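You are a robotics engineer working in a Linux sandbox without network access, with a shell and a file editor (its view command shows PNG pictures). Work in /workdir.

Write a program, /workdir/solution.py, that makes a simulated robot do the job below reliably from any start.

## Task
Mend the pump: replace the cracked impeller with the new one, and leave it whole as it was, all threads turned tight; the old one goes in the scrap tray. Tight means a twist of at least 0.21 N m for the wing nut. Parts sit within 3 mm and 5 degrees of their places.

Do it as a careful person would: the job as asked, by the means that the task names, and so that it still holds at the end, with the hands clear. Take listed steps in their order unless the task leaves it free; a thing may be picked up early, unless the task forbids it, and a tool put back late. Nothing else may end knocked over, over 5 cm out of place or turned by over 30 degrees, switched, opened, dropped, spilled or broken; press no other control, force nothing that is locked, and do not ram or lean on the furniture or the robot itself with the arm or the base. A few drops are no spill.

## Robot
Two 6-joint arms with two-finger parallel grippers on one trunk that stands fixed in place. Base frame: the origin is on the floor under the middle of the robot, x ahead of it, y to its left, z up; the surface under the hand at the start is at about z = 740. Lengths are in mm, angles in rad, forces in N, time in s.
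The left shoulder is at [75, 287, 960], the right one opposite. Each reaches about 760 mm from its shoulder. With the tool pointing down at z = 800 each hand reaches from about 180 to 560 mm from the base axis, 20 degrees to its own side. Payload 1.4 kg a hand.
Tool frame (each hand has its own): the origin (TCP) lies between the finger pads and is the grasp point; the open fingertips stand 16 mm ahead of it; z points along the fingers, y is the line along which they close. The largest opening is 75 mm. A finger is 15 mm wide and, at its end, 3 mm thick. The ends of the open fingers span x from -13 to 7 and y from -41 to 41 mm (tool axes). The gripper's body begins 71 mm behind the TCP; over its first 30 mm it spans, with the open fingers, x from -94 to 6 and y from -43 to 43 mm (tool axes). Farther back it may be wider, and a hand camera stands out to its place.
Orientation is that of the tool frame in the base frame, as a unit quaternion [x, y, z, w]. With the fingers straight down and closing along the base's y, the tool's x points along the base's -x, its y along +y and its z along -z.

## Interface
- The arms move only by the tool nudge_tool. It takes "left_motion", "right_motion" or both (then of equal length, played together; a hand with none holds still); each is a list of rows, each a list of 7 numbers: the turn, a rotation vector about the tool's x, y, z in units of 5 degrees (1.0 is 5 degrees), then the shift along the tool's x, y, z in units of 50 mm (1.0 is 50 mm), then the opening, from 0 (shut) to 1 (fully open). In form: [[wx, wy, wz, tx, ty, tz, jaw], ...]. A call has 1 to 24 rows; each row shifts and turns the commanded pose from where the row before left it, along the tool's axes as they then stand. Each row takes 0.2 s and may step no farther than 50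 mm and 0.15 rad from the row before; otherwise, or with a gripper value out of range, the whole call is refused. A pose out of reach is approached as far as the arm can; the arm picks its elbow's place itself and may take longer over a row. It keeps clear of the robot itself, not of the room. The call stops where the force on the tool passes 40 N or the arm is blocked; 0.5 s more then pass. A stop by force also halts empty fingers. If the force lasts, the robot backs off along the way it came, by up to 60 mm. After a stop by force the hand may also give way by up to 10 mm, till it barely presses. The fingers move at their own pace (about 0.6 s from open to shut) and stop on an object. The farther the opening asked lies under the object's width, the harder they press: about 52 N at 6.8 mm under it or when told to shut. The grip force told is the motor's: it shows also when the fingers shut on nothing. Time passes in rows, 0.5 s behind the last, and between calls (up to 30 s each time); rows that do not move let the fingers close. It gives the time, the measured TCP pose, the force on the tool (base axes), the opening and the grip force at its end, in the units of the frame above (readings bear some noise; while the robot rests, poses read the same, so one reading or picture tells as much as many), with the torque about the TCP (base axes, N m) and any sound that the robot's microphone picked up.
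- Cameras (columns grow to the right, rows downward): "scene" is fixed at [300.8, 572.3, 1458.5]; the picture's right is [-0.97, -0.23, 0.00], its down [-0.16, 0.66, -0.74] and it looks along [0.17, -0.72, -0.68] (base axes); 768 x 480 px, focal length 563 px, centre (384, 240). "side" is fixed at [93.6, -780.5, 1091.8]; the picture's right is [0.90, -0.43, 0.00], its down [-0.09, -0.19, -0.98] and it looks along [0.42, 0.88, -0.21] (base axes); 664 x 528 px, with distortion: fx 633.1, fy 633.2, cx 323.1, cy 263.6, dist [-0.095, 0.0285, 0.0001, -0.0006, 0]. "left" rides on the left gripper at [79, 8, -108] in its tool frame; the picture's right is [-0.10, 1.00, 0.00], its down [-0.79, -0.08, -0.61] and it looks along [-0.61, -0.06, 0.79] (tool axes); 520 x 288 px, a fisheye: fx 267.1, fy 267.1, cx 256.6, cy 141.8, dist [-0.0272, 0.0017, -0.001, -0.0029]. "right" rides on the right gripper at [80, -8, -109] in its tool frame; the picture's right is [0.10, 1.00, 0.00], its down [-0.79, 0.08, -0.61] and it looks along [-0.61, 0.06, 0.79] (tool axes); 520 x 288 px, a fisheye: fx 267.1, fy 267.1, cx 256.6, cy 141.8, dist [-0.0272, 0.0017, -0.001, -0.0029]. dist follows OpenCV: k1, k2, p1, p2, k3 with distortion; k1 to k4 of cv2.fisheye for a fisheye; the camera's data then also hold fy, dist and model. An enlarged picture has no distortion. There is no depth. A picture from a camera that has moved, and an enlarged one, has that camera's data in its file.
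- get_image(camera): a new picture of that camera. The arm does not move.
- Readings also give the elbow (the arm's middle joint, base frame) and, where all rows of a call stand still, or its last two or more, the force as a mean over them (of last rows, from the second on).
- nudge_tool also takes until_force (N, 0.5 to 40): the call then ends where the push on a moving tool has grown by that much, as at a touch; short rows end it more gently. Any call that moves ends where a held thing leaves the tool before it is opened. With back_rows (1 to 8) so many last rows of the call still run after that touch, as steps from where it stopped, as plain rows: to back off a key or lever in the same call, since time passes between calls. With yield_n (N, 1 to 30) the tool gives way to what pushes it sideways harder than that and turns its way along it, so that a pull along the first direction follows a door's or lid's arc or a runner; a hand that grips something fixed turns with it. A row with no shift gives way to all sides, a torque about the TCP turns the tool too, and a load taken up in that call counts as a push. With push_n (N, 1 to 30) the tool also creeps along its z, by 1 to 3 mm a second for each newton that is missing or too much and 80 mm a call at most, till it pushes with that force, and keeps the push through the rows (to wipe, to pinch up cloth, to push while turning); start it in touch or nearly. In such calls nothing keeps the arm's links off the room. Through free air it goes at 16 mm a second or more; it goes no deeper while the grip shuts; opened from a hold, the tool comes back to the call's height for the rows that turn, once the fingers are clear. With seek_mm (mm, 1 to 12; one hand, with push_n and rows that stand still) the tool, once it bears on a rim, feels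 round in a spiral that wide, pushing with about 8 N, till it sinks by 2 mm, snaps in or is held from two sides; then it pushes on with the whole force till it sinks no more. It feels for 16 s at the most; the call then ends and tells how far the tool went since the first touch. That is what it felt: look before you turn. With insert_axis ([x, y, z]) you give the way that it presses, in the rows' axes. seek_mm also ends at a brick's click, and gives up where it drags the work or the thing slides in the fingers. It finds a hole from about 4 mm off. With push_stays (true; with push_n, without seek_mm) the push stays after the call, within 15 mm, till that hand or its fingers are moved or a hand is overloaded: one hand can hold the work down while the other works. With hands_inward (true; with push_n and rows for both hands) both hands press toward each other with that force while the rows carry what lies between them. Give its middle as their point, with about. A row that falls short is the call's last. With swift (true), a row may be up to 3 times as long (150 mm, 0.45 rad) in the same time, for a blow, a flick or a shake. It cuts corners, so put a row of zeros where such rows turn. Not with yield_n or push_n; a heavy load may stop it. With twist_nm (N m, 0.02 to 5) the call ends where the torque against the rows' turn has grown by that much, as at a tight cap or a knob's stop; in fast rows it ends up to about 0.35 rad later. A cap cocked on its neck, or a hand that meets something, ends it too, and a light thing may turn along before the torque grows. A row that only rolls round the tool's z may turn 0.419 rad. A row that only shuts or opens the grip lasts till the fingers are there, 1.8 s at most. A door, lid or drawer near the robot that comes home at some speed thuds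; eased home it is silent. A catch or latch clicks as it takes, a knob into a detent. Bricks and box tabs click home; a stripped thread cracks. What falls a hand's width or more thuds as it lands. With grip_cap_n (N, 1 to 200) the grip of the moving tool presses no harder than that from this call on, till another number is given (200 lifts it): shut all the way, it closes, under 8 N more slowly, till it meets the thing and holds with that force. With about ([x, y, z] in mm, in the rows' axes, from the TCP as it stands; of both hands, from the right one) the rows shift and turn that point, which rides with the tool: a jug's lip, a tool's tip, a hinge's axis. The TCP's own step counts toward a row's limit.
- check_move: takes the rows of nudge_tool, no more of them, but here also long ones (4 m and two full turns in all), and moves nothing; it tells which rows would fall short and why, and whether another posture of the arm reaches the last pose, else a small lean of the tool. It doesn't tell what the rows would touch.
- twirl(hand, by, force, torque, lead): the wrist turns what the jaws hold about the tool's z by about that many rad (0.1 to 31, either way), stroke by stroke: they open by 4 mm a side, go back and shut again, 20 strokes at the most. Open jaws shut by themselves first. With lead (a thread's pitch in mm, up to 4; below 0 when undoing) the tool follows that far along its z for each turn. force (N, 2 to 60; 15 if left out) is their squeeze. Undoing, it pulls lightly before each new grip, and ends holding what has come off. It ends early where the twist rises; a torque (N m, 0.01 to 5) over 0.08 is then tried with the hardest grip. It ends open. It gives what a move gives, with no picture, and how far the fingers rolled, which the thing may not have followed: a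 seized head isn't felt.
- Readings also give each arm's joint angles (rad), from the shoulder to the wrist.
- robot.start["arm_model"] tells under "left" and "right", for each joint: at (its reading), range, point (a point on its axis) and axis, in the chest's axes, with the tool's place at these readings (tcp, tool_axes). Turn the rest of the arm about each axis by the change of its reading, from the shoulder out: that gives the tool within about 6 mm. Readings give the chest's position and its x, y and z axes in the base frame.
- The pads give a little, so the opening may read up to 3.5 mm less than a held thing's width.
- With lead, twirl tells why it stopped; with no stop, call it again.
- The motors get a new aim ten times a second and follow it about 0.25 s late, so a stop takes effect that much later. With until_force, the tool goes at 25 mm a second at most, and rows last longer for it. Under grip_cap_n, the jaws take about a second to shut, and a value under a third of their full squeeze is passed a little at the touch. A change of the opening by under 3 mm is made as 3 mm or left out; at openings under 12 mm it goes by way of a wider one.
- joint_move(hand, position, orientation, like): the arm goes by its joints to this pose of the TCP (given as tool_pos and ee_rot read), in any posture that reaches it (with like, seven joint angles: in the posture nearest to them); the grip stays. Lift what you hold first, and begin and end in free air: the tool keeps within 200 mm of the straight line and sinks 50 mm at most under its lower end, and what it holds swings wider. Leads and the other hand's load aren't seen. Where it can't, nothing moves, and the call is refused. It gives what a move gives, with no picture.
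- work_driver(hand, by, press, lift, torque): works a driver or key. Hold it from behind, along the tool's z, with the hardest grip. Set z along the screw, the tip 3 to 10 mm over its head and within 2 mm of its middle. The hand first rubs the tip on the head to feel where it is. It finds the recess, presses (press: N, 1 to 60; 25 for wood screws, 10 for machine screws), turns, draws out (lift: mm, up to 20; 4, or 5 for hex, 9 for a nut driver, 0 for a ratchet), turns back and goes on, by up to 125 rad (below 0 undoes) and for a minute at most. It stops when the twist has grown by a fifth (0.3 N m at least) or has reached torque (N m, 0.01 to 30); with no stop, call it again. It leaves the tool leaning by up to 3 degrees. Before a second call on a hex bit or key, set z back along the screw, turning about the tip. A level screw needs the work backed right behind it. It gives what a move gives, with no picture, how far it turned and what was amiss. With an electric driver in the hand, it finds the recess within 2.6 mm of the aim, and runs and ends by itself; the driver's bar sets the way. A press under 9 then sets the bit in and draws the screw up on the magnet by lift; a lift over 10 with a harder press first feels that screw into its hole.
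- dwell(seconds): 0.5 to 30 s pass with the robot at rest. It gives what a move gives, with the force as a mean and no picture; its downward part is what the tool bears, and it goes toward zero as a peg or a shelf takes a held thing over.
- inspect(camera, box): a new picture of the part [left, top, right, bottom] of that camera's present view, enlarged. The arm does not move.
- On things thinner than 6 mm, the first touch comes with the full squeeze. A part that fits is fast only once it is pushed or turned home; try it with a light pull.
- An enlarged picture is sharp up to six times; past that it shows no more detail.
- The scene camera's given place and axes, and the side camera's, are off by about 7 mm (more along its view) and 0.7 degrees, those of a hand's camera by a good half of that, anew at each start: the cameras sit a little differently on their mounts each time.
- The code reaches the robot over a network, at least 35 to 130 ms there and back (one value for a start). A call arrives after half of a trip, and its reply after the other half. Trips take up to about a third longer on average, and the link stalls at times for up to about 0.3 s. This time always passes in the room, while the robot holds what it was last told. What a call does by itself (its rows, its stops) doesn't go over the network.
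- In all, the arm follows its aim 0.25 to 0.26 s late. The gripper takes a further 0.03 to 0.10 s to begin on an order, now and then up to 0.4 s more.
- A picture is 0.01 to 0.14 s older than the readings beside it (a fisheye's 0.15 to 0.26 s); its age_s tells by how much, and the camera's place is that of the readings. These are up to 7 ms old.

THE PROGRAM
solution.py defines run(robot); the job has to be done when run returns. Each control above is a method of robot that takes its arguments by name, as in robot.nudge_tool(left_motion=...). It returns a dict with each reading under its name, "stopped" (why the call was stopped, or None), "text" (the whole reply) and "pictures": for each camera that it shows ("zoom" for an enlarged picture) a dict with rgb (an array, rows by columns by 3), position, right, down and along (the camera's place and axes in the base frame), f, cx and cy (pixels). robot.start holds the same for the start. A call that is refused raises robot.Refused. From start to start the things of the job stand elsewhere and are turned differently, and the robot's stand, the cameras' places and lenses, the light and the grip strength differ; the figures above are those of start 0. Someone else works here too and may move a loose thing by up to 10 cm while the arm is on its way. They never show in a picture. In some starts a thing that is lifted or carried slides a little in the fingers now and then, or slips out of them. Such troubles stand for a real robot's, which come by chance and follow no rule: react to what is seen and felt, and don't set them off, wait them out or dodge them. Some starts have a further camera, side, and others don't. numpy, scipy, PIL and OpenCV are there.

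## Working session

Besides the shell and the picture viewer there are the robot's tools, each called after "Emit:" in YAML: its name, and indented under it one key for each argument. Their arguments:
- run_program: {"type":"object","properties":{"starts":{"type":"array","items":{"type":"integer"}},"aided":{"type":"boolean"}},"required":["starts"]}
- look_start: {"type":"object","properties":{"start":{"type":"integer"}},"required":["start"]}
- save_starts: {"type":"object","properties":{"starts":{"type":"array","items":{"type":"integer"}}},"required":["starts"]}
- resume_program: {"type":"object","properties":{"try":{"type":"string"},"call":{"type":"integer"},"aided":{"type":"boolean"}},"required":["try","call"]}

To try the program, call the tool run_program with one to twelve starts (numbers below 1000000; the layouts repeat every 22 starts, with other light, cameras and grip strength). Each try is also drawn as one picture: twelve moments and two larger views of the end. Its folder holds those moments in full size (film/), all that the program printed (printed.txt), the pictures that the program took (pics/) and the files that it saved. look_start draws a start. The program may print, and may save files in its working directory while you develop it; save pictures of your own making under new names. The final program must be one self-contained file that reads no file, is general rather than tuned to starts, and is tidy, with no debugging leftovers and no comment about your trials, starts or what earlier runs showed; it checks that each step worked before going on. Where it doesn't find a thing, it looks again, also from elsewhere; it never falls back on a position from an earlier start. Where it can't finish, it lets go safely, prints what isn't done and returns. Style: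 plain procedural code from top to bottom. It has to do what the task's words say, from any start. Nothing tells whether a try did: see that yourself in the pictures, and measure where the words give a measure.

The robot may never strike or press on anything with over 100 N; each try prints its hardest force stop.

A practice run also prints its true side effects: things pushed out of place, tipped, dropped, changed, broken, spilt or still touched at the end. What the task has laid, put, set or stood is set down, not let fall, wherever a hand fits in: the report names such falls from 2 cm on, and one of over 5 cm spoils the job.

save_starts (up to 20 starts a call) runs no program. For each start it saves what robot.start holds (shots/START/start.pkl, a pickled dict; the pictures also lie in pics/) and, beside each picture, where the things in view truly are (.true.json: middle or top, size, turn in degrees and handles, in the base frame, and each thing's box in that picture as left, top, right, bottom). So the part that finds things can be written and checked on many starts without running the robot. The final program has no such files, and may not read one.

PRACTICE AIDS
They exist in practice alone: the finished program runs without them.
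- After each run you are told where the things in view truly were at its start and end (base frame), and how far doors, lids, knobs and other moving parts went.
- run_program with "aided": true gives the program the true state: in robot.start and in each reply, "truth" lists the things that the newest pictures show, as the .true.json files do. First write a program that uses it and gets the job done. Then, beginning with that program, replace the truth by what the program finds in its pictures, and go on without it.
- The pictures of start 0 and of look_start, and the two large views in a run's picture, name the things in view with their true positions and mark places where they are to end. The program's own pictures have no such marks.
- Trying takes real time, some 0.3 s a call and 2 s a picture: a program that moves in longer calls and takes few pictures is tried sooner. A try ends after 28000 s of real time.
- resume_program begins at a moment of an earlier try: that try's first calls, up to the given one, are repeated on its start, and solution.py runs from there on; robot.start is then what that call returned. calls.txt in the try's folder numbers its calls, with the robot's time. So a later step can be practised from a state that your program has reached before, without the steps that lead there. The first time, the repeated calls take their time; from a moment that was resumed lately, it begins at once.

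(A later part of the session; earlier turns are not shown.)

View /workdir/v/s366.png

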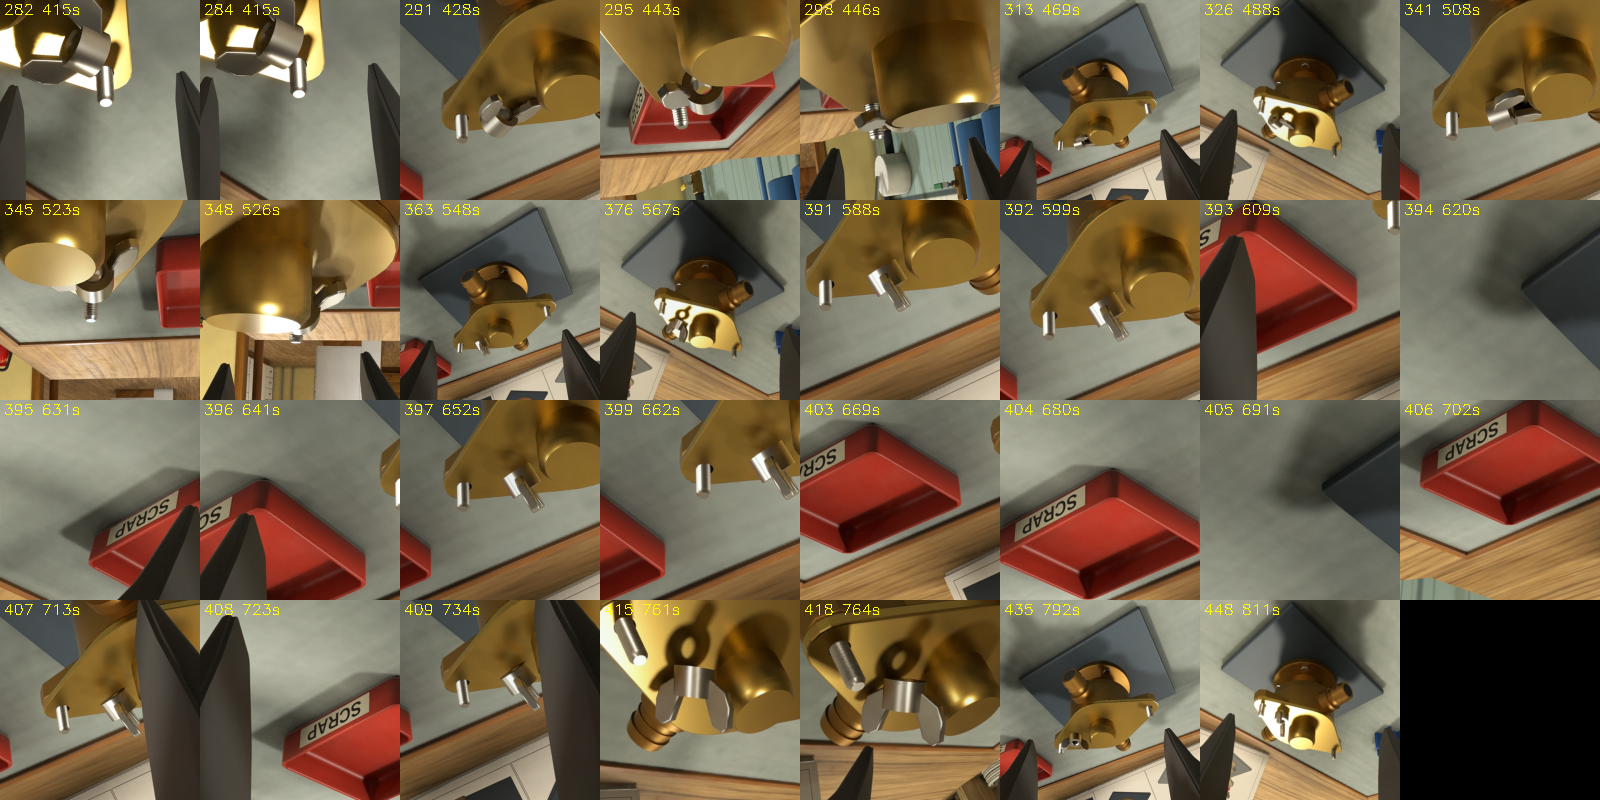

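```bash
cd /workdir && ls && ls src bak dev && wc -l src/*.py && cat build.sh
```

```text
__pycache__
bak
build.sh
dev
pics
runs
shots
solution.py
src
start0
v
bak:
solution_048.py
solution_059.py
src_030
src_034
src_037
src_040
src_043
src_044
src_045
src_055
src_059
src_060

dev:
cal.py
cal2.py
common.py
common_x.py
drop.py
e1.py
e10.py
e11.py
e12.py
e13.py
e14.py
e2.py
e3.py
e4.py
e5.py
e6.py
e7.py
e8.py
e9.py
ed1.py
ed10.py
ed11.py
ed12.py
ed13.py
ed14.py
ed15.py
ed16.py
ed17.py
ed18.py
ed19.py
ed2.py
ed20.py
ed21.py
ed22.py
ed23.py
ed24.py
ed3.py
ed4.py
ed5.py
ed6.py
ed7.py
ed8.py
ed9.py
eq.py
f1.py
f2.py
f3.py
fl1.py
fl2.py
fl3.py
fl4.py
fl5.py
fl6.py
fl7.py
g1.py
g1fix.py
g2.py
g3.py
g4.py
geo0.py
h1.py
h2.py
h3.py
h4.py
h5.py
h6.py
h7.py
h8.py
h9.py
harness.py
k1.py
kin0.py
kv.py
lg.sh
lr.sh
m1.py
m2.py
m3.py
m4.py
mock.py
mounts.pkl
new_clues.py
new_find.py
o1.py
o2.py
o3.py
o4.py
o5.py
p0.py
p1.py
p2.py
p3.py
p4.py
p5.py
q1.py
q2.py
q3.py
q4.py
q5.py
q6.py
r1.py
r2.py
s1.py
shape.pkl
shapefit.py
strip.py
sub.py
t1.py
t10.py
t11.py
t12.py
t2.py
t3.py
t4.py
t5.py
t6.py
t7.py
t8.py
t9.py
v1.py
v2.py
v3.py
v4.py
v5.py
v6.py
v7.py
v8.py
v9.py
views.pkl
vis0.py
w1.py
w2.py
w3.py
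w4.py
x_base.py
x_short.py
x_survey.py

src:
a_geo.py
b_arm.py
c_vis.py
d_parts.py
e_look.py
f_plan.py
g_handle.py
h_find.py
i_job.py
   79 src/a_geo.py
  251 src/b_arm.py
  268 src/c_vis.py
   89 src/d_parts.py
  192 src/e_look.py
  170 src/f_plan.py
  175 src/g_handle.py
  248 src/h_find.py
  371 src/i_job.py
 1843 total
#!/bin/bash
# usage: build.sh experiment.py
cd /workdir; cat src/[a-x]_*.py dev/harness.py "$@" > solution.py; python3 -m py_compile solution.py
```

```bash
cd /workdir && cat src/a_geo.py src/b_arm.py
```

```text
"""Replace the pump's cracked impeller.

Each hand finds its true pose by fitting a model of the pump to its camera's pictures, and finds the parts the same way.
The wing nuts and the cover are stood on the mat, the old impeller in the tray; then the pump is put together again.
Poses are 4 x 4 matrices in mm, in the pump's frame unless said otherwise; that frame's origin is on the floor under the shaft.
"""
from contextlib import suppress
from itertools import product

import cv2
import numpy as np
from scipy import ndimage
from scipy.spatial import ConvexHull
from scipy.spatial.transform import Rotation

# ---------------------------------------------------------------- frames


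def turn(vector):
    return cv2.Rodrigues(np.array(vector, float))[0]


def frame(rotation=np.eye(3), place=(0, 0, 0)):
    pose = np.eye(4)
    pose[:3, :3], pose[:3, 3] = rotation, place
    return pose


def at(x=0, y=0, z=0, yaw=0):
    return frame(turn([0, 0, np.radians(yaw)]), (x, y, z))


def inv(pose):
    return frame(pose[:3, :3].T, -pose[:3, :3].T @ pose[:3, 3])


def apply(pose, points):
    return np.asarray(points) @ pose[:3, :3].T + pose[:3, 3]


def bump(pose, step):
    """Shift a pose and turn it about its own origin, both in the outer axes."""
    return frame(turn(step[3:]) @ pose[:3, :3], pose[:3, 3] + step[:3])


def offset(goal, pose):
    """The step with which bump takes pose to goal."""
    return np.r_[goal[:3, 3] - pose[:3, 3], Rotation.from_matrix(goal[:3, :3] @ pose[:3, :3].T).as_rotvec()]


def line(start, goal, stride=30.0, swing=0.12):
    """Evenly spaced poses on the straight way, without the start."""
    step = offset(goal, start)
    count = int(np.ceil(max(np.linalg.norm(step[:3]) / stride, np.linalg.norm(step[3:]) / swing, 1e-6)))
    return [bump(start, step * (i + 1) / count) for i in range(count)]


def pointing(yaw, lean):
    """Tool axes: fingers down, leaning toward the heading yaw, closing across it (degrees)."""
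    return at(yaw=yaw) @ frame(turn([0, -np.radians(lean), 0]) @ np.diag([-1.0, 1, -1]))


def yaw_of(pose):
    return np.degrees(np.arctan2(-pose[0, 1], pose[1, 1]))


def tilt_of(pose):
    return np.degrees(np.arccos(np.clip(pose[2, 2], -1, 1)))


def wrap(angle, period=360):
    return (angle + period / 2) % period - period / 2


def lever(arm):
    """Maps a step of one point of a body to the step of the point that lies arm farther on."""
    matrix = np.eye(6)
    matrix[:3, 3:] = np.cross(np.eye(3), arm).T
    return matrix


# ---------------------------------------------------------------- arms

HANDS = ('left', 'right')
SIDE = {'left': 1, 'right': -1}
JOINTS = [0, 1, 3, 4, 5, 6]
FRICTION = np.array([4.5, 15, 7, 6, 7, 5]) / 1000  # how far each joint trails its aim, rad
STIFFNESS = np.array([80, 80, 80, 40, 12, 10]) * 1000  # N mm per rad
STRETCHED = 0.3  # the elbow's reading with the arm all but straight
ARM = {}
JOB = {}
PLACE = {}  # where each loose part is, in the pump's frame; a held one is left out


class Trouble(Exception):
    """A step did not work out."""


def forward(hand, q):
    """Tool pose as the motors read it, in the base frame, and its Jacobian."""
    arm = ARM[hand]
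    rotation, shift = JOB['chest'][:3, :3], JOB['chest'][:3, 3]
    axes, points = [], []
    for axis, point, angle in zip(arm['axes'], arm['points'], q - arm['zero']):
        axes.append(rotation @ axis)
        points.append(rotation @ point + shift)
        rotation = rotation @ turn(axis * angle)
        shift = points[-1] - rotation @ point
    pose = frame(rotation, shift) @ arm['tool']
    return pose, np.r_[np.cross(axes, pose[:3, 3] - points).T, np.array(axes).T]


def inverse(hand, goal, q):
    """Joint angles near q at which the motors read goal, or None."""
    for _ in range(25):
        pose, jacobian = forward(hand, q)
        change = np.linalg.lstsq(jacobian, offset(goal, pose), rcond=None)[0]
        q = q + change * min(1, 0.4 / max(abs(change).max(), 1e-9))
        if abs(change).max() < 1e-4:
            return q
    return None


# What parts the true tool pose from its reading: joint offsets, the stand and the tool's seat.
SPREAD = np.r_[[0.035] * 6, [12] * 3, [0.04] * 3, [2] * 3, [0.005] * 3]
LOCAL_SPREAD, LOCAL_RANGE = 0.004, 0.45
PLAY, PLAY_RANGE = 0.002, 0.25  # what holds for the newest sighting alone


def influence(pose, jacobian):
    return np.c_[jacobian, lever(pose[:3, 3] - [450, 0, 850]), np.kron(np.eye(2), pose[:3, :3])]


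def error_at(hand, q):
    """Step from the read to the true tool pose, as learnt from the pictures so far."""
    arm = ARM[hand]
    if not arm['sightings']:
        return np.zeros(6)
    pose, jacobian = forward(hand, q)
    near = np.exp(-0.5 * ((arm['seen_at'] - q) ** 2).sum(1) / LOCAL_RANGE ** 2)
    fresh = np.exp(-0.5 * ((arm['seen_at'][-1] - q) ** 2).sum() / PLAY_RANGE ** 2) * (PLAY / LOCAL_SPREAD) ** 2
    return influence(pose, jacobian) @ arm['overall'] + jacobian @ (near @ arm['local'] + fresh * arm['local'][-1])


def learn(hand, q, true_pose, noise):
    """Add a sighting of the true tool pose to the arm's error model, a Gaussian process."""
    arm = ARM[hand]
    pose, jacobian = forward(hand, q)
    axes = np.kron(np.eye(2), JOB['stand'][:3, :3])
    noise = axes @ noise @ axes.T + jacobian @ jacobian.T * PLAY ** 2
    arm['sightings'].append((q, offset(JOB['stand'] @ true_pose, pose), influence(pose, jacobian), noise))
    angles, errors, effects, noises = (np.array(column) for column in zip(*arm['sightings']))
    effect = effects.reshape(-1, len(SPREAD))
    near = np.exp(-0.5 * ((angles[:, None] - angles) ** 2).sum(2) / LOCAL_RANGE ** 2)
    local = LOCAL_SPREAD ** 2 * np.kron(near, np.ones((6, 6))) * (effect[:, :6] @ effect[:, :6].T)
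    kernel = effect * SPREAD ** 2 @ effect.T + local
    for i, block in enumerate(noises):
        kernel[6 * i:6 * i + 6, 6 * i:6 * i + 6] += block
    weights = np.linalg.solve(kernel, errors.ravel())
    arm['seen_at'] = angles
    arm['overall'] = SPREAD ** 2 * (effect.T @ weights)
    arm['local'] = LOCAL_SPREAD ** 2 * np.einsum('nij,ni->nj', effects[:, :, :6], weights.reshape(-1, 6))


def tool_pose(hand, q=None):
    """True tool pose in the pump's frame."""
    q = ARM[hand]['q'] if q is None else q
    return inv(JOB['stand']) @ bump(forward(hand, q)[0], error_at(hand, q))


def joints_for(hand, goal, q=None):
    """Joint angles that truly bring the tool to goal (pump's frame), or None."""
    q = ARM[hand]['q'] if q is None else q
    for _ in range(3):
        q = inverse(hand, bump(JOB['stand'] @ goal, -error_at(hand, q)), q)
        if q is None:
            return None
    return q


def room(hand, q):
    """How far the joints are from their ends and the elbow from being stretched, rad."""
    if q is None:
        return -1.0
    low, high = ARM[hand]['range'].T
    return min((q - low).min(), (high - q).min(), 0.6 * (q[2] - STRETCHED))


def refined(hand, q, pose):
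    """Joint angles as they were read, corrected by a pose that was read more finely."""
    better = inverse(hand, pose, q)
    return q if better is None or abs(better - q).max() > 0.1 else better


def note(reply):
    """Take over the readings. Tells whether the arm was stopped or fell short."""
    for hand in HANDS:
        arm = ARM[hand]
        q = np.array(reply[hand + '_joint angles'])[JOINTS]
        arm['q'] = refined(hand, q, frame(forward(hand, q)[0][:3, :3], reply[hand + '_tool_pos']))
        arm['gap'], arm['grip'] = reply[hand + '_finger_gap'], reply[hand + '_grip_force']
        axes = JOB['stand'][:3, :3].T
        arm['force'], arm['torque'] = axes @ reply[hand + '_contact_force'], axes @ reply[hand + '_wrist_torque']
    return reply['stopped'] or 'out of reach' in reply['text']


def camera_frame(picture):
    axes = np.array([picture['right'], picture['down'], picture['along']]).T
    return frame(Rotation.from_matrix(axes).as_matrix(), picture['position'])


def set_up(robot):
    start = robot.start
    JOB.clear()
    JOB.update(robot=robot, stand=at(430), chest=frame(np.array(start['chest axes']).T, start['chest position']))
    for hand in HANDS:
        model = start['arm_model'][hand]
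        axes = np.array(model['axis'])[JOINTS]
        ARM[hand] = dict(axes=axes / np.linalg.norm(axes, axis=1)[:, None], points=np.array(model['point'])[JOINTS],
                         zero=np.array(model['at'])[JOINTS], range=np.array(model['range'])[JOINTS],
                         tool=frame(Rotation.from_matrix(np.array(model['tool_axes']).T).as_matrix(), model['tcp']),
                         sightings=[], jaw=1.0, holds=None, load=0.0, trim=np.zeros(6), adrift=False)
    note(start)
    for hand in HANDS:
        arm = ARM[hand]
        arm['aim'] = forward(hand, arm['q'])[0]
        arm['told_mount'] = inv(arm['aim']) @ camera_frame(start['pictures'][hand])
        arm['mount'] = arm['told_mount']


def play(hand, aims, gap=None, **options):
    """Send the arm through aims (poses as the motors read them). Tells whether it was stopped."""
    arm = ARM[hand]
    if gap is not None:
        arm['jaw'] = float(np.clip(gap / 75, 0, 1))
    poses = [arm['aim']]
    for aim in aims:
        poses += line(poses[-1], aim, *((135, 0.435) if options.get('swift') else (45, 0.145)))
    for first in range(0, len(poses) - 1, 24):
        part = poses[first:first + 25]
        steps = [offset(inv(a) @ b, np.eye(4)).round(8) for a, b in zip(part, part[1:])]
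        rows = [[*(np.degrees(step[3:]) / 5).tolist(), *(step[:3] / 50).tolist(), arm['jaw']] for step in steps]
        stopped = note(JOB['robot'].nudge_tool(**{hand + '_motion': rows}, **options))
        arm['aim'] = part[-1]
        if stopped:
            arm.update(aim=aim_for(hand, arm['q']), adrift=True)
        if arm['holds'] and arm['gap'] < 2:
            raise Trouble('the %s slipped out of the fingers' % release(hand))
        if stopped:
            return True
    return False


def release(hand):
    """Note that the held part stays behind. Gives its name."""
    arm = ARM[hand]
    name = arm['holds']
    PLACE[name] = tool_pose(hand) @ arm['grasp']
    arm.update(holds=None, load=0.0)
    return name


def settle(hand):
    """After a stop the aim is known only roughly: in free air, give the arm a new one outright."""
    arm = ARM[hand]
    if arm['adrift']:
        aim, like = aim_for(hand, arm['q']), np.insert(arm['q'], 2, 0)
        with suppress(JOB['robot'].Refused):
            note(JOB['robot'].joint_move(hand=hand, position=aim[:3, 3].tolist(), like=like.tolist(),
                                         orientation=Rotation.from_matrix(aim[:3, :3]).as_quat().tolist()))
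            arm.update(aim=aim, adrift=False)


def aim_for(hand, q, press=0.0, drag=0):
    """The aim that holds the joints at q while the tool bears its load and presses down by press (N)."""
    lift = ARM[hand]['load'] - press
    return bump(forward(hand, q + lift * forward(hand, q)[1][2] / STIFFNESS + drag * FRICTION)[0], ARM[hand]['trim'])


def lead(hand, angles, press=0.0):
    """Aims that run ahead of a way through the joint angles by what friction holds back, and rest at its end."""
    aims, last, drag = [], ARM[hand]['q'], np.zeros(6)
    for q in angles:
        drag = np.clip(drag + (q - last) / (0.35 * FRICTION), -1, 1)
        aims.append(aim_for(hand, q, press, drag))
        last = q
    return aims + [aims[-1], aim_for(hand, last, press)]


def shoulder(hand):
    return apply(inv(JOB['stand']) @ JOB['chest'], ARM[hand]['points'][0])[:2]


def heading_to(hand, pose):
    """The heading from a hand's shoulder to a pose."""
    x, y = pose[:2, 3] - shoulder(hand)
    return np.degrees(np.arctan2(y, x))


def trace(hand, poses):
    """Joint angles along the poses. Where the arm is too short for one, the tool leans outward as far as it takes."""
    angles = [ARM[hand]['q']]
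    for pose in poses:
        axis = at(yaw=heading_to(hand, pose))[:3, 1]
        leant = (bump(pose, np.r_[0, 0, 0, -np.radians(lean) * axis]) for lean in np.arange(0, 25, 0.7))
        ways = (joints_for(hand, goal, angles[-1]) for goal in leant)
        q = next((q for q in ways if room(hand, q) > 0.06), None)
        if q is None:
            raise Trouble('a pose is out of the %s hand\'s reach' % hand)
        angles.append(q)
    return angles[1:]


def follow(hand, poses, gap=None, press=0.0, **options):
    """Move the tool through true poses in the pump's frame."""
    return play(hand, lead(hand, trace(hand, poses), press), gap, **options)


def move(hand, goal, gap=None, stride=25.0):
    """Go straight to a pose in free air, and learn from the miss how to trim the aims."""
    arm = ARM[hand]
    angles = trace(hand, line(tool_pose(hand), goal, stride))
    if play(hand, lead(hand, angles), gap):
        raise Trouble('something is in the %s hand\'s way' % hand)
    miss = offset(forward(hand, angles[-1])[0], forward(hand, arm['q'])[0])
    arm['trim'] = arm['trim'] + 0.5 * miss / max(np.linalg.norm(miss[:3]) / 10, 1)


def jaws(hand, gap, rows=4, **options):
    return play(hand, [ARM[hand]['aim']] * rows, gap, **options)
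```

```bash
cd /workdir && cat src/c_vis.py src/d_parts.py
```

```text
# ---------------------------------------------------------------- shapes and edges


def ring(radius, z, x=0, y=0, count=48, phase=0):
    angles = np.arange(count) * 2 * np.pi / count + phase
    return np.c_[x + radius * np.cos(angles), y + radius * np.sin(angles), np.full(count, z)]


def box(half_x, half_y, low, high, x=0, y=0):
    return np.array([[x + a * half_x, y + b * half_y, z] for a in (-1, 1) for b in (-1, 1) for z in (low, high)], float)


def solid(*corners, outlined=True, creased=True, filled=True):
    """The convex body round these corners. Its outline and its creases may show.
    If it is filled, it hides things and is in their way."""
    points = np.vstack(corners).astype(float)
    hull = ConvexHull(points)
    planes = hull.equations
    edges = np.array([(face[k - 1], face[k - 2], i, other[k])
                      for i, (face, other) in enumerate(zip(hull.simplices, hull.neighbors))
                      for k in range(3) if other[k] > i and planes[i, :3] @ planes[other[k], :3] < 1 - 1e-7])
    return dict(starts=points[edges[:, 0]], ends=points[edges[:, 1]], near=planes[edges[:, 2]], far=planes[edges[:, 3]],
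                planes=np.unique(planes.round(6), axis=0), middle=points.mean(0),
                radius=np.linalg.norm(points - points.mean(0), axis=1).max(), outlined=outlined, creased=creased, filled=filled)


def placed(solids, pose):
    back = np.linalg.inv(pose)
    return [dict(body, **{key: apply(pose, body[key]) for key in ('starts', 'ends', 'middle')},
                 **{key: body[key] @ back for key in ('near', 'far', 'planes')}) for body in solids]


def edge_points(solids, count):
    return np.vstack([np.linspace(body['starts'], body['ends'], count).reshape(-1, 3) for body in solids])


def hidden(solids, eye, points, margin=0.15):
    """Which of the points lie behind one of the solids."""
    behind = np.zeros(len(points), bool)
    rays = (points - eye) / np.linalg.norm(points - eye, axis=1)[:, None]
    for body in solids:
        way = body['middle'] - eye
        which = np.flatnonzero(~behind & (way @ way - (rays @ way) ** 2 < body['radius'] ** 2))
        if body['filled'] and len(which):
            planes = body['planes']
            a = planes[:, :3] @ eye + planes[:, 3] + margin
            b = points[which] @ planes[:, :3].T + planes[:, 3] + margin
            crossing = a / np.where(a == b, 1e-9, a - b)
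            enters = np.where((a > 0) & (b <= 0), crossing, 0).max(1)
            leaves = np.where((a <= 0) & (b > 0), crossing, 1).min(1)
            behind[which] = (enters < leaves) & ~((a > 0) & (b > 0)).any(1)
    return behind


def outline(solids, eye, spacing):
    """Points on the visible outlines and creases, spacing rad apart, and the edges' directions."""
    points, directions = [], []
    for body in solids:
        if body['outlined']:
            near, far = (body[key][:, :3] @ eye + body[key][:, 3] > 0 for key in ('near', 'far'))
            sharp = body['creased'] & ((body['near'][:, :3] * body['far'][:, :3]).sum(1) < 0.8)
            shown = (near != far) | (near & far & sharp)
            starts, spans = body['starts'][shown], (body['ends'] - body['starts'])[shown]
            rays = starts + spans / 2 - eye
            lengths = np.linalg.norm(np.cross(spans, rays), axis=1) / (rays ** 2).sum(1) / spacing
            sums = np.r_[0, np.cumsum(lengths)]
            marks = np.arange(0.5, sums[-1])
            edge = np.searchsorted(sums, marks) - 1
            points.append(starts[edge] + spans[edge] * ((marks - sums[edge]) / lengths[edge])[:, None])
            directions.append(spans[edge] / np.linalg.norm(spans[edge], axis=1)[:, None])
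    points, directions = np.vstack(points), np.vstack(directions)
    free = ~hidden(solids, eye, points)
    return points[free], directions[free]


def project(picture, points):
    """Pixels of points given in the camera's frame."""
    radius = np.maximum(np.hypot(points[..., 0], points[..., 1]), 1e-9)
    if picture.get('model') == 'fisheye':
        angle = np.arctan2(radius, points[..., 2])
        scale = angle * np.polyval([*picture['dist'][::-1], 1], np.minimum(angle ** 2, 2)) / radius
    else:
        scale = 1 / np.maximum(points[..., 2], 1e-3)
    return np.stack([picture['cx'] - 0.5 + picture['f'] * points[..., 0] * scale,
                     picture['cy'] - 0.5 + picture.get('fy', picture['f']) * points[..., 1] * scale], -1)


def rays_of(picture, pixels):
    """Unit rays through pixels, in the camera's frame."""
    flat = (np.asarray(pixels, float) + 0.5 - [picture['cx'], picture['cy']]) / [picture['f'], picture.get('fy', picture['f'])]
    radius = np.maximum(np.linalg.norm(flat, axis=-1, keepdims=True), 1e-9)
    angle = np.arctan(radius)
    if picture.get('model') == 'fisheye':
        for _ in range(6):
            angle = radius / np.polyval([*picture['dist'][::-1], 1], angle ** 2)
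    return np.concatenate([flat / radius * np.sin(angle), np.cos(angle)], -1)


def in_view(picture, points):
    pixels = project(picture, points)
    inside = (points[..., 2] > 10) & (pixels > 4).all(-1) & (pixels < np.array(picture['rgb'].shape[1::-1]) - 5).all(-1)
    return pixels, inside


def slopes(picture, blur):
    """Gradients of brightness and of two colour contrasts along the columns and the rows."""
    if ('slopes', blur) not in picture:
        red, green, blue = np.sqrt(cv2.GaussianBlur(picture['rgb'].astype(np.float32), (0, 0), blur) + 8).transpose(2, 0, 1)
        layers = np.dstack([(red + green + blue) / 3, (red - blue) * 1.2, red + blue - 2 * green])
        picture['slopes', blur] = cv2.Sobel(layers, -1, 1, 0, scale=1 / 8), cv2.Sobel(layers, -1, 0, 1, scale=1 / 8)
    return picture['slopes', blur]


def contrast(picture):
    return np.sqrt(sum((layer ** 2).sum(2) for layer in slopes(picture, 1.0)))


def warmth(picture, pixels):
    """How much redder than blue a picture is at these pixels, as a logarithm."""
    red, _, blue = np.log(cv2.GaussianBlur(picture['rgb'].astype(np.float32), (0, 0), 1.5) + 10).transpose(2, 0, 1)
    return ndimage.map_coordinates(red - blue, [pixels[..., 1], pixels[..., 0]], order=1)


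def model_edges(picture, solids, pose, others, spacing):
    """Edge points of solids at pose that the picture can show: points, pixels and normals."""
    camera = picture['pose']
    points, directions = outline(solids, apply(inv(pose), camera[:3, 3]), spacing / picture['f'])
    points, directions = apply(pose, points), directions @ pose[:3, :3].T
    pixels, inside = in_view(picture, apply(inv(camera), points))
    inside[inside] = ~hidden(others, camera[:3, 3], points[inside])
    points, directions, pixels = points[inside], directions[inside], pixels[inside]
    along = project(picture, apply(inv(camera), points + 0.1 * directions)) - pixels
    return points, pixels, along[:, ::-1] * [1, -1] / np.maximum(np.linalg.norm(along, axis=1), 1e-9)[:, None]


def nearest_edges(picture, pixels, normals, reach, brighter=False):
    """Distance along each normal to the likeliest edge, and how clear that edge is (0 to 1)."""
    steps = np.arange(-reach, reach + 0.01, 0.5)
    columns, rows = (pixels.T[:, :, None] + normals.T[:, :, None] * steps).astype(np.float32)
    dx, dy = (cv2.remap(layer, columns, rows, cv2.INTER_CUBIC) for layer in slopes(picture, picture['blur']))
    nx, ny = normals.T[:, :, None, None]
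    across, along = dx * nx + dy * ny, dx * ny - dy * nx
    if brighter:
        strength = clear = np.maximum(across[..., 0], 0)
        score = strength[:, 1:-1]
    else:
        strength = np.sqrt((across ** 2).sum(2))
        clear = np.sqrt(np.maximum(strength ** 2 - 4 * (along ** 2).sum(2), 0))
        score = (clear / (clear + 0.3) * np.exp(-0.5 * (steps / (0.6 * reach)) ** 2))[:, 1:-1]
    peak = (strength[:, 1:-1] > strength[:, :-2]) & (strength[:, 1:-1] >= strength[:, 2:])
    i, j = np.arange(len(pixels)), (score * peak).argmax(1)
    before, top, after = strength[i, j], strength[i, j + 1], strength[i, j + 2]
    distance = steps[j + 1] + 0.5 * np.clip(0.5 * (before - after) / np.minimum(before - 2 * top + after, -1e-6), -0.5, 0.5)
    return distance, np.clip((clear[i, j + 1] * peak[i, j] - 0.06) / 0.25, 0, 1)


def edge_rates(picture, points, pixels, normals, origin):
    """Pixels that each edge point moves along its normal for a step of the body about origin."""
    back = inv(picture['pose'])
    moved = [project(picture, apply(back, points + 0.01 * axis)) - pixels for axis in np.eye(3)]
    rates = np.stack([(shift * normals).sum(1) / 0.01 for shift in moved], 1)
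    return np.c_[rates, np.cross(points - origin, rates)]


def robust_step(rates, distances, weights, reach, stiffness, drift):
    step = np.zeros(6)
    for i in range(8):
        trust = weights / (1 + ((distances - rates @ step) / max(0.5 * reach * 0.75 ** i, 0.6)) ** 2) ** 2 / 6
        information = rates.T @ (rates * trust[:, None]) + stiffness
        step = np.linalg.solve(information, rates.T @ (trust * distances) - stiffness @ drift)
    return step, information


def fit(pictures, solids, pose, spread, others=(), reaches=(8, 6, 4, 3, 3), expected=None):
    """Lay solids on the pictures' edges. spread: its columns are the steps by which pose may be off.
    Gives the pose, the share of edge points that were found, and the pose's covariance."""
    expected = pose if expected is None else expected
    stiffness = np.linalg.inv(spread @ spread.T)
    share, information = 0.0, stiffness
    for reach in reaches:
        found = []
        for picture in pictures:
            points, pixels, normals = model_edges(picture, solids, pose, [*others, *picture['hand']], 4)
            if len(points):
                rates = edge_rates(picture, points, pixels, normals, pose[:3, 3])
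                found.append((rates, *nearest_edges(picture, pixels, normals, reach)))
        if sum(len(rates) for rates, _, _ in found) < 12:
            return pose, 0.0, np.linalg.inv(stiffness)
        rates, distances, weights = (np.concatenate(column) for column in zip(*found))
        step, information = robust_step(rates, distances, weights, reach, stiffness, offset(pose, expected))
        pose = bump(pose, step)
        share = (weights * (abs(distances - rates @ step) < 1.2)).mean()
    return pose, share, np.linalg.inv(information)


def edge_maps(picture):
    """For each of 12 directions, how near each pixel is to an edge with that normal."""
    if 'maps' not in picture:
        dx, dy = slopes(picture, 1.5)
        maps = []
        for angle in np.arange(12) * np.pi / 12:
            nx, ny = np.cos(angle), np.sin(angle)
            clear = np.sqrt(np.maximum(((dx * nx + dy * ny) ** 2 - 4 * (dx * ny - dy * nx) ** 2).sum(2), 0))
            maps.append(cv2.GaussianBlur((clear / (clear + 0.2)).astype(np.float32), (0, 0), 1.5))
        picture['maps'] = np.array(maps)
    return picture['maps']


def direction_of(normals):
    return np.round(np.arctan2(normals[:, 1], normals[:, 0]) / np.pi * 12).astype(int) % 12


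def balance(normals):
    """Weights by which many edge points of one direction count for little more than a few."""
    return np.bincount(direction_of(normals))[direction_of(normals)] ** -0.5


def known_edges(picture, solids):
    """For each of the 12 directions, the pixels next to an edge of the solids with about that normal."""
    _, pixels, normals = model_edges(picture, solids, np.eye(4), [], 1)
    columns, rows = pixels.round().astype(int).T
    known = np.zeros((12, *picture['rgb'].shape[:2]), bool)
    known[direction_of(normals), rows, columns] = True
    return ndimage.maximum_filter(known, (3, 5, 5), mode=('wrap', 'nearest', 'nearest'))


def sketch(picture, others, scale):
    """An enlarged picture at a coarser scale. Its edge maps leave out what the others account for, and rate clutter low."""
    small = dict(rgb=cv2.resize(picture['rgb'], None, fx=scale, fy=scale, interpolation=cv2.INTER_AREA), blur=0.8,
                 pose=picture['pose'], hand=picture['hand'], **{key: picture[key] * scale for key in ('f', 'cx', 'cy')})
    dx, dy = slopes(picture, 1.5)
    layer = (dx ** 2 + dy ** 2).argmax(2)[..., None]
    dx, dy = (np.take_along_axis(slope, layer, 2)[..., 0] for slope in (dx, dy))
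    rows, columns = np.nonzero(cv2.Canny(np.int16(1000 * dx), np.int16(1000 * dy), 70, 140, L2gradient=True))
    direction = direction_of(np.c_[dx[rows, columns], dy[rows, columns]])
    strange = ~known_edges(picture, others)[direction, rows, columns]
    blank = np.ones((12, *small['rgb'].shape[:2]), np.uint8)
    rows = np.minimum((rows + 0.5) * scale, blank.shape[1] - 1).astype(int)
    columns = np.minimum((columns + 0.5) * scale, blank.shape[2] - 1).astype(int)
    for aside in (-1, 0, 1):
        blank[(direction[strange] + aside) % 12, rows[strange], columns[strange]] = 0
    maps = np.exp(-0.5 * (np.array([cv2.distanceTransform(plane, cv2.DIST_L2, 3) for plane in blank]).clip(0, 20) / 2) ** 2)
    return dict(small, maps=maps - ndimage.gaussian_filter(maps, (0, 7, 7)))


def scores(picture, edges, origin, steps):
    """How well each edge point lies on the picture's edges after each of the steps about origin."""
    points, _, normals = edges
    moved = (points - origin) @ Rotation.from_rotvec(steps[:, 3:]).as_matrix().transpose(0, 2, 1) + origin + steps[:, None, :3]
    pixels, inside = in_view(picture, apply(inv(picture['pose']), moved))
    pixels = np.round(pixels * inside[..., None]).astype(int)
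    return edge_maps(picture)[direction_of(normals), pixels[..., 1], pixels[..., 0]] * inside


def hunt(picture, solids, pose, spread, others=(), count=2500):
    """Random search for a pose near enough for fit to take over."""
    edges = model_edges(picture, solids, pose, [*others, *picture['hand']], 7)
    if len(edges[0]) < 12:
        return pose
    edges = [column[::len(column) // 250 + 1] for column in edges]
    chance = np.random.default_rng(0)
    steps = np.r_[np.zeros((1, 6)), chance.normal(size=(count, 6)) @ spread.T]
    for i in range(7):
        best = steps[np.argsort(-scores(picture, edges, pose[:3, 3], steps).mean(1))[:30]]
        steps = np.r_[best, np.repeat(best, 20, 0) + chance.normal(size=(600, 6)) @ spread.T * 0.3 * 0.7 ** i]
    return bump(pose, best[0])


# ---------------------------------------------------------------- the parts, in mm

MAT, PLATE, SEAT = 752.0, 761.0, 832.0  # heights of the board's mat, the pump's base plate and the housing's top


def pipe(sign, *sections):
    return solid(*(ring(radius, sign * x, count=24)[:, [2, 0, 1]] + [0, 0, 815] for radius, x in sections))


def pump_body():
    parts = [solid(box(65, 85, MAT, PLATE)), solid(ring(39.8, PLATE), ring(39.8, 767.2)),
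             solid(ring(21, 767.2), ring(21, 794.2)), solid(ring(38, 794.2), ring(38, SEAT)),
             mark(35.5, SEAT), mark(33.25, SEAT), mark(31.1, SEAT),
             solid(*(ring(radius, z, count=6, phase=np.pi / 2) for radius, z in ((5.83, 826), (5.83, 834.3), (4.65, 836.2))))]
    for s in (-1, 1):
        parts += [pipe(s, (12.76, 30), (12.76, 47.2)), pipe(s, (9.8, 47.2), (9.8, 53.2)), pipe(s, (10.9, 53.2), (9.16, 67.4)),
                  solid(*(box(x, 0, 822.6, SEAT, y=s * y) for x, y in ((14.9, 34), (8.9, 61.9), (4, 67)))),
                  solid(*(ring(radius, z, 0, s * 58, 16) for radius, z in ((2.95, SEAT), (2.95, 848.4), (2, 850.3))))]
        parts += [solid(*(ring(4.6, z, s * 23.4, t * 23.4, 6) for z in (767.2, 772.4))) for t in (-1, 1)]
    return parts


def finger_shapes(gap):
    tip = [[x, y, 16] for x in (-6.4, 4.95) for y in (0, 2.95)] + [[4.81, y, 14] for y in (0, 3.37)]
    knee = [[4.99, 0.25, -10.94], [4.99, 7.71, -10.94], [-29.4, 0.25, -10.94], [-29.4, 2, -10.94]]
    root = [[5.28, 2.16, -35], [5.28, 17.54, -35], [-42.9, 2.16, -35], [-42.9, 4, -35]]
    return [solid((np.array(corners) + [0, gap / 2, 0]) * [1, s, 1]) for s in (-1, 1) for corners in (tip + knee, knee + root)]


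def hand_shapes(gap):
    """Somewhat more than the gripper hides from its own camera."""
    tip, knee, root = box(7, 3.5, 17.5, 17.5, -0.5, 1.5), box(19, 5.5, -11, -11, -12, 4), box(52, 18, -60, -60, -42, 16)
    return [solid((np.r_[a, b] + [0, gap / 2, 0]) * [1, s, 1]) for s in (-1, 1) for a, b in ((tip, knee), (knee, root))] + \
        [solid(box(52, 60, -130, -55, -42))]


def mark(radius, z, y=0, count=32, phase=0):
    """The rim of a hole or of a flat ring."""
    return solid(ring(radius, z - 0.1, 0, y, count, phase), ring(radius, z + 0.05, 0, y, count, phase), filled=False)


def impeller():
    vane = [solid(box(1.75, 6.5, 0, 29.1, y=19.5)), solid(ring(2.7, 0, 0, 25.9, 12), ring(2.7, 29.1, 0, 25.9, 12))]
    return [solid(ring(14.15, 0, count=24), ring(14.15, 29.1, count=24)), mark(6, 44, count=6, phase=np.pi / 2),
            solid(ring(10, 29.1, count=24), ring(10, 43.6, count=24), ring(9.55, 44, count=24)),
            *(body for k in range(6) for body in placed(vane, at(yaw=60 * k)))]


def tray():
    walls = [solid(wall, outlined=False) for s in (-1, 1) for wall in (box(1, 54, 0, 25, 48 * s), box(44, 1, 0, 25, 0, 58 * s))]
    corners = [ring(8, z, a * 41.8, b * 51.8, 12) for z in (0.6, 24.4) for a in (-1, 1) for b in (-1, 1)]
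    return walls + [solid(box(44, 54, 0, 4), outlined=False), solid(*corners, creased=False, filled=False)]


BODY = pump_body()
LEANS = (15, 5, 25, 35)  # of the tool; at about 15 degrees a push passes through the wrist and does not cock the part
OVER = frame(turn([0, np.pi, 0]))  # turns a part upside down
WING = ((5.2, 2.1), (14.25, 7.45), (16, 12.8), (16, 19.15), (13.1, 21), (9.05, 19.1), (5.2, 8.6))

# A part's frame has its origin in the middle of its foot. It looks the same after a turn by symmetry (degrees),
# its warmth of colour lies within the given bounds, and it can come to rest tilted by up to topples (degrees).
# It is gripped at the height grip_at, from one of the headings; the opening then lies within gaps,
# and the part is narrower by one of the shares in squashes. On the pump it is held with one of the fitting_leans.
# A part with rim_gaps can also lie upside down; the opening lies within these when it is gripped by hollow and rim.
# It touches shaft or studs at the height meets, and may be turned to and fro by wiggle to find them.
# It takes a push or pull of up to so many newtons, may stick at the stops above its seat and, unturned, ends at rests_at.
NUT = dict(solids=[solid(ring(7.55, 0, count=24), ring(7.55, 10.1, count=24)), mark(4.4, 10.1),
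                   *(solid(*(box(1.8, 0, z, z, y=s * y) for y, z in WING)) for s in (-1, 1))],
           radius=17, height=21, weight=0.1, symmetry=180, warmth=(-0.4, 0.6), topples=122,
           grip_at=15.5, headings=(0, 180), gaps=(28, 34), squashes=(), fitting_leans=LEANS,
           meets=850.3, wiggle=0, push=6, pull=8, stops=(0, 3, 6, 14), rests_at=6)
COVER = dict(solids=[solid(*(ring(radius, z, 0, y) for z in (0, 4) for radius, y in ((38, 0), (9.86, 58), (9.86, -58)))),
                     solid(ring(15.37, 4), ring(15.37, 20.8), ring(13.2, 23)), mark(11.5, 0),
                     *(mark(3.8, z, y) for z in (0, 4) for y in (58, -58))],
             radius=68, height=23, weight=2.7, symmetry=180, warmth=(-0.1, 9), topples=102, rim_gaps=(22, 31),
             grip_at=16, headings=range(0, 360, 30), gaps=(27, 33), squashes=(), fitting_leans=LEANS,
             meets=850.3, wiggle=1, push=6, pull=30, stops=(0, 6, 12, 18), rests_at=0)
IMPELLER = dict(solids=impeller(), radius=29, height=44, weight=0.7, symmetry=60, topples=112,
                grip_at=43, headings=range(30, 390, 60), gaps=(9, 20), squashes=np.arange(0, 0.41, 0.02), fitting_leans=(15, 9),
                meets=836.2, wiggle=3, push=34, pull=36, stops=(0, 7, 14, 21, 28, 34), rests_at=0)
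NUTS = ('left nut', 'right nut')
PARTS = {'left nut': dict(NUT, seat=at(0, 58, 836)),
         'right nut': dict(NUT, seat=at(0, -58, 836)),
         'cover': dict(COVER, seat=at(z=SEAT)),
         'old impeller': dict(IMPELLER, seat=at(z=802), warmth=(-0.1, 0.8)),
         'new impeller': dict(IMPELLER, seat=at(z=802), warmth=(-9, -0.1)),
         'tray': dict(solids=tray(), radius=78, height=25, symmetry=180, warmth=(0.6, 9), sure=0.6)}
```

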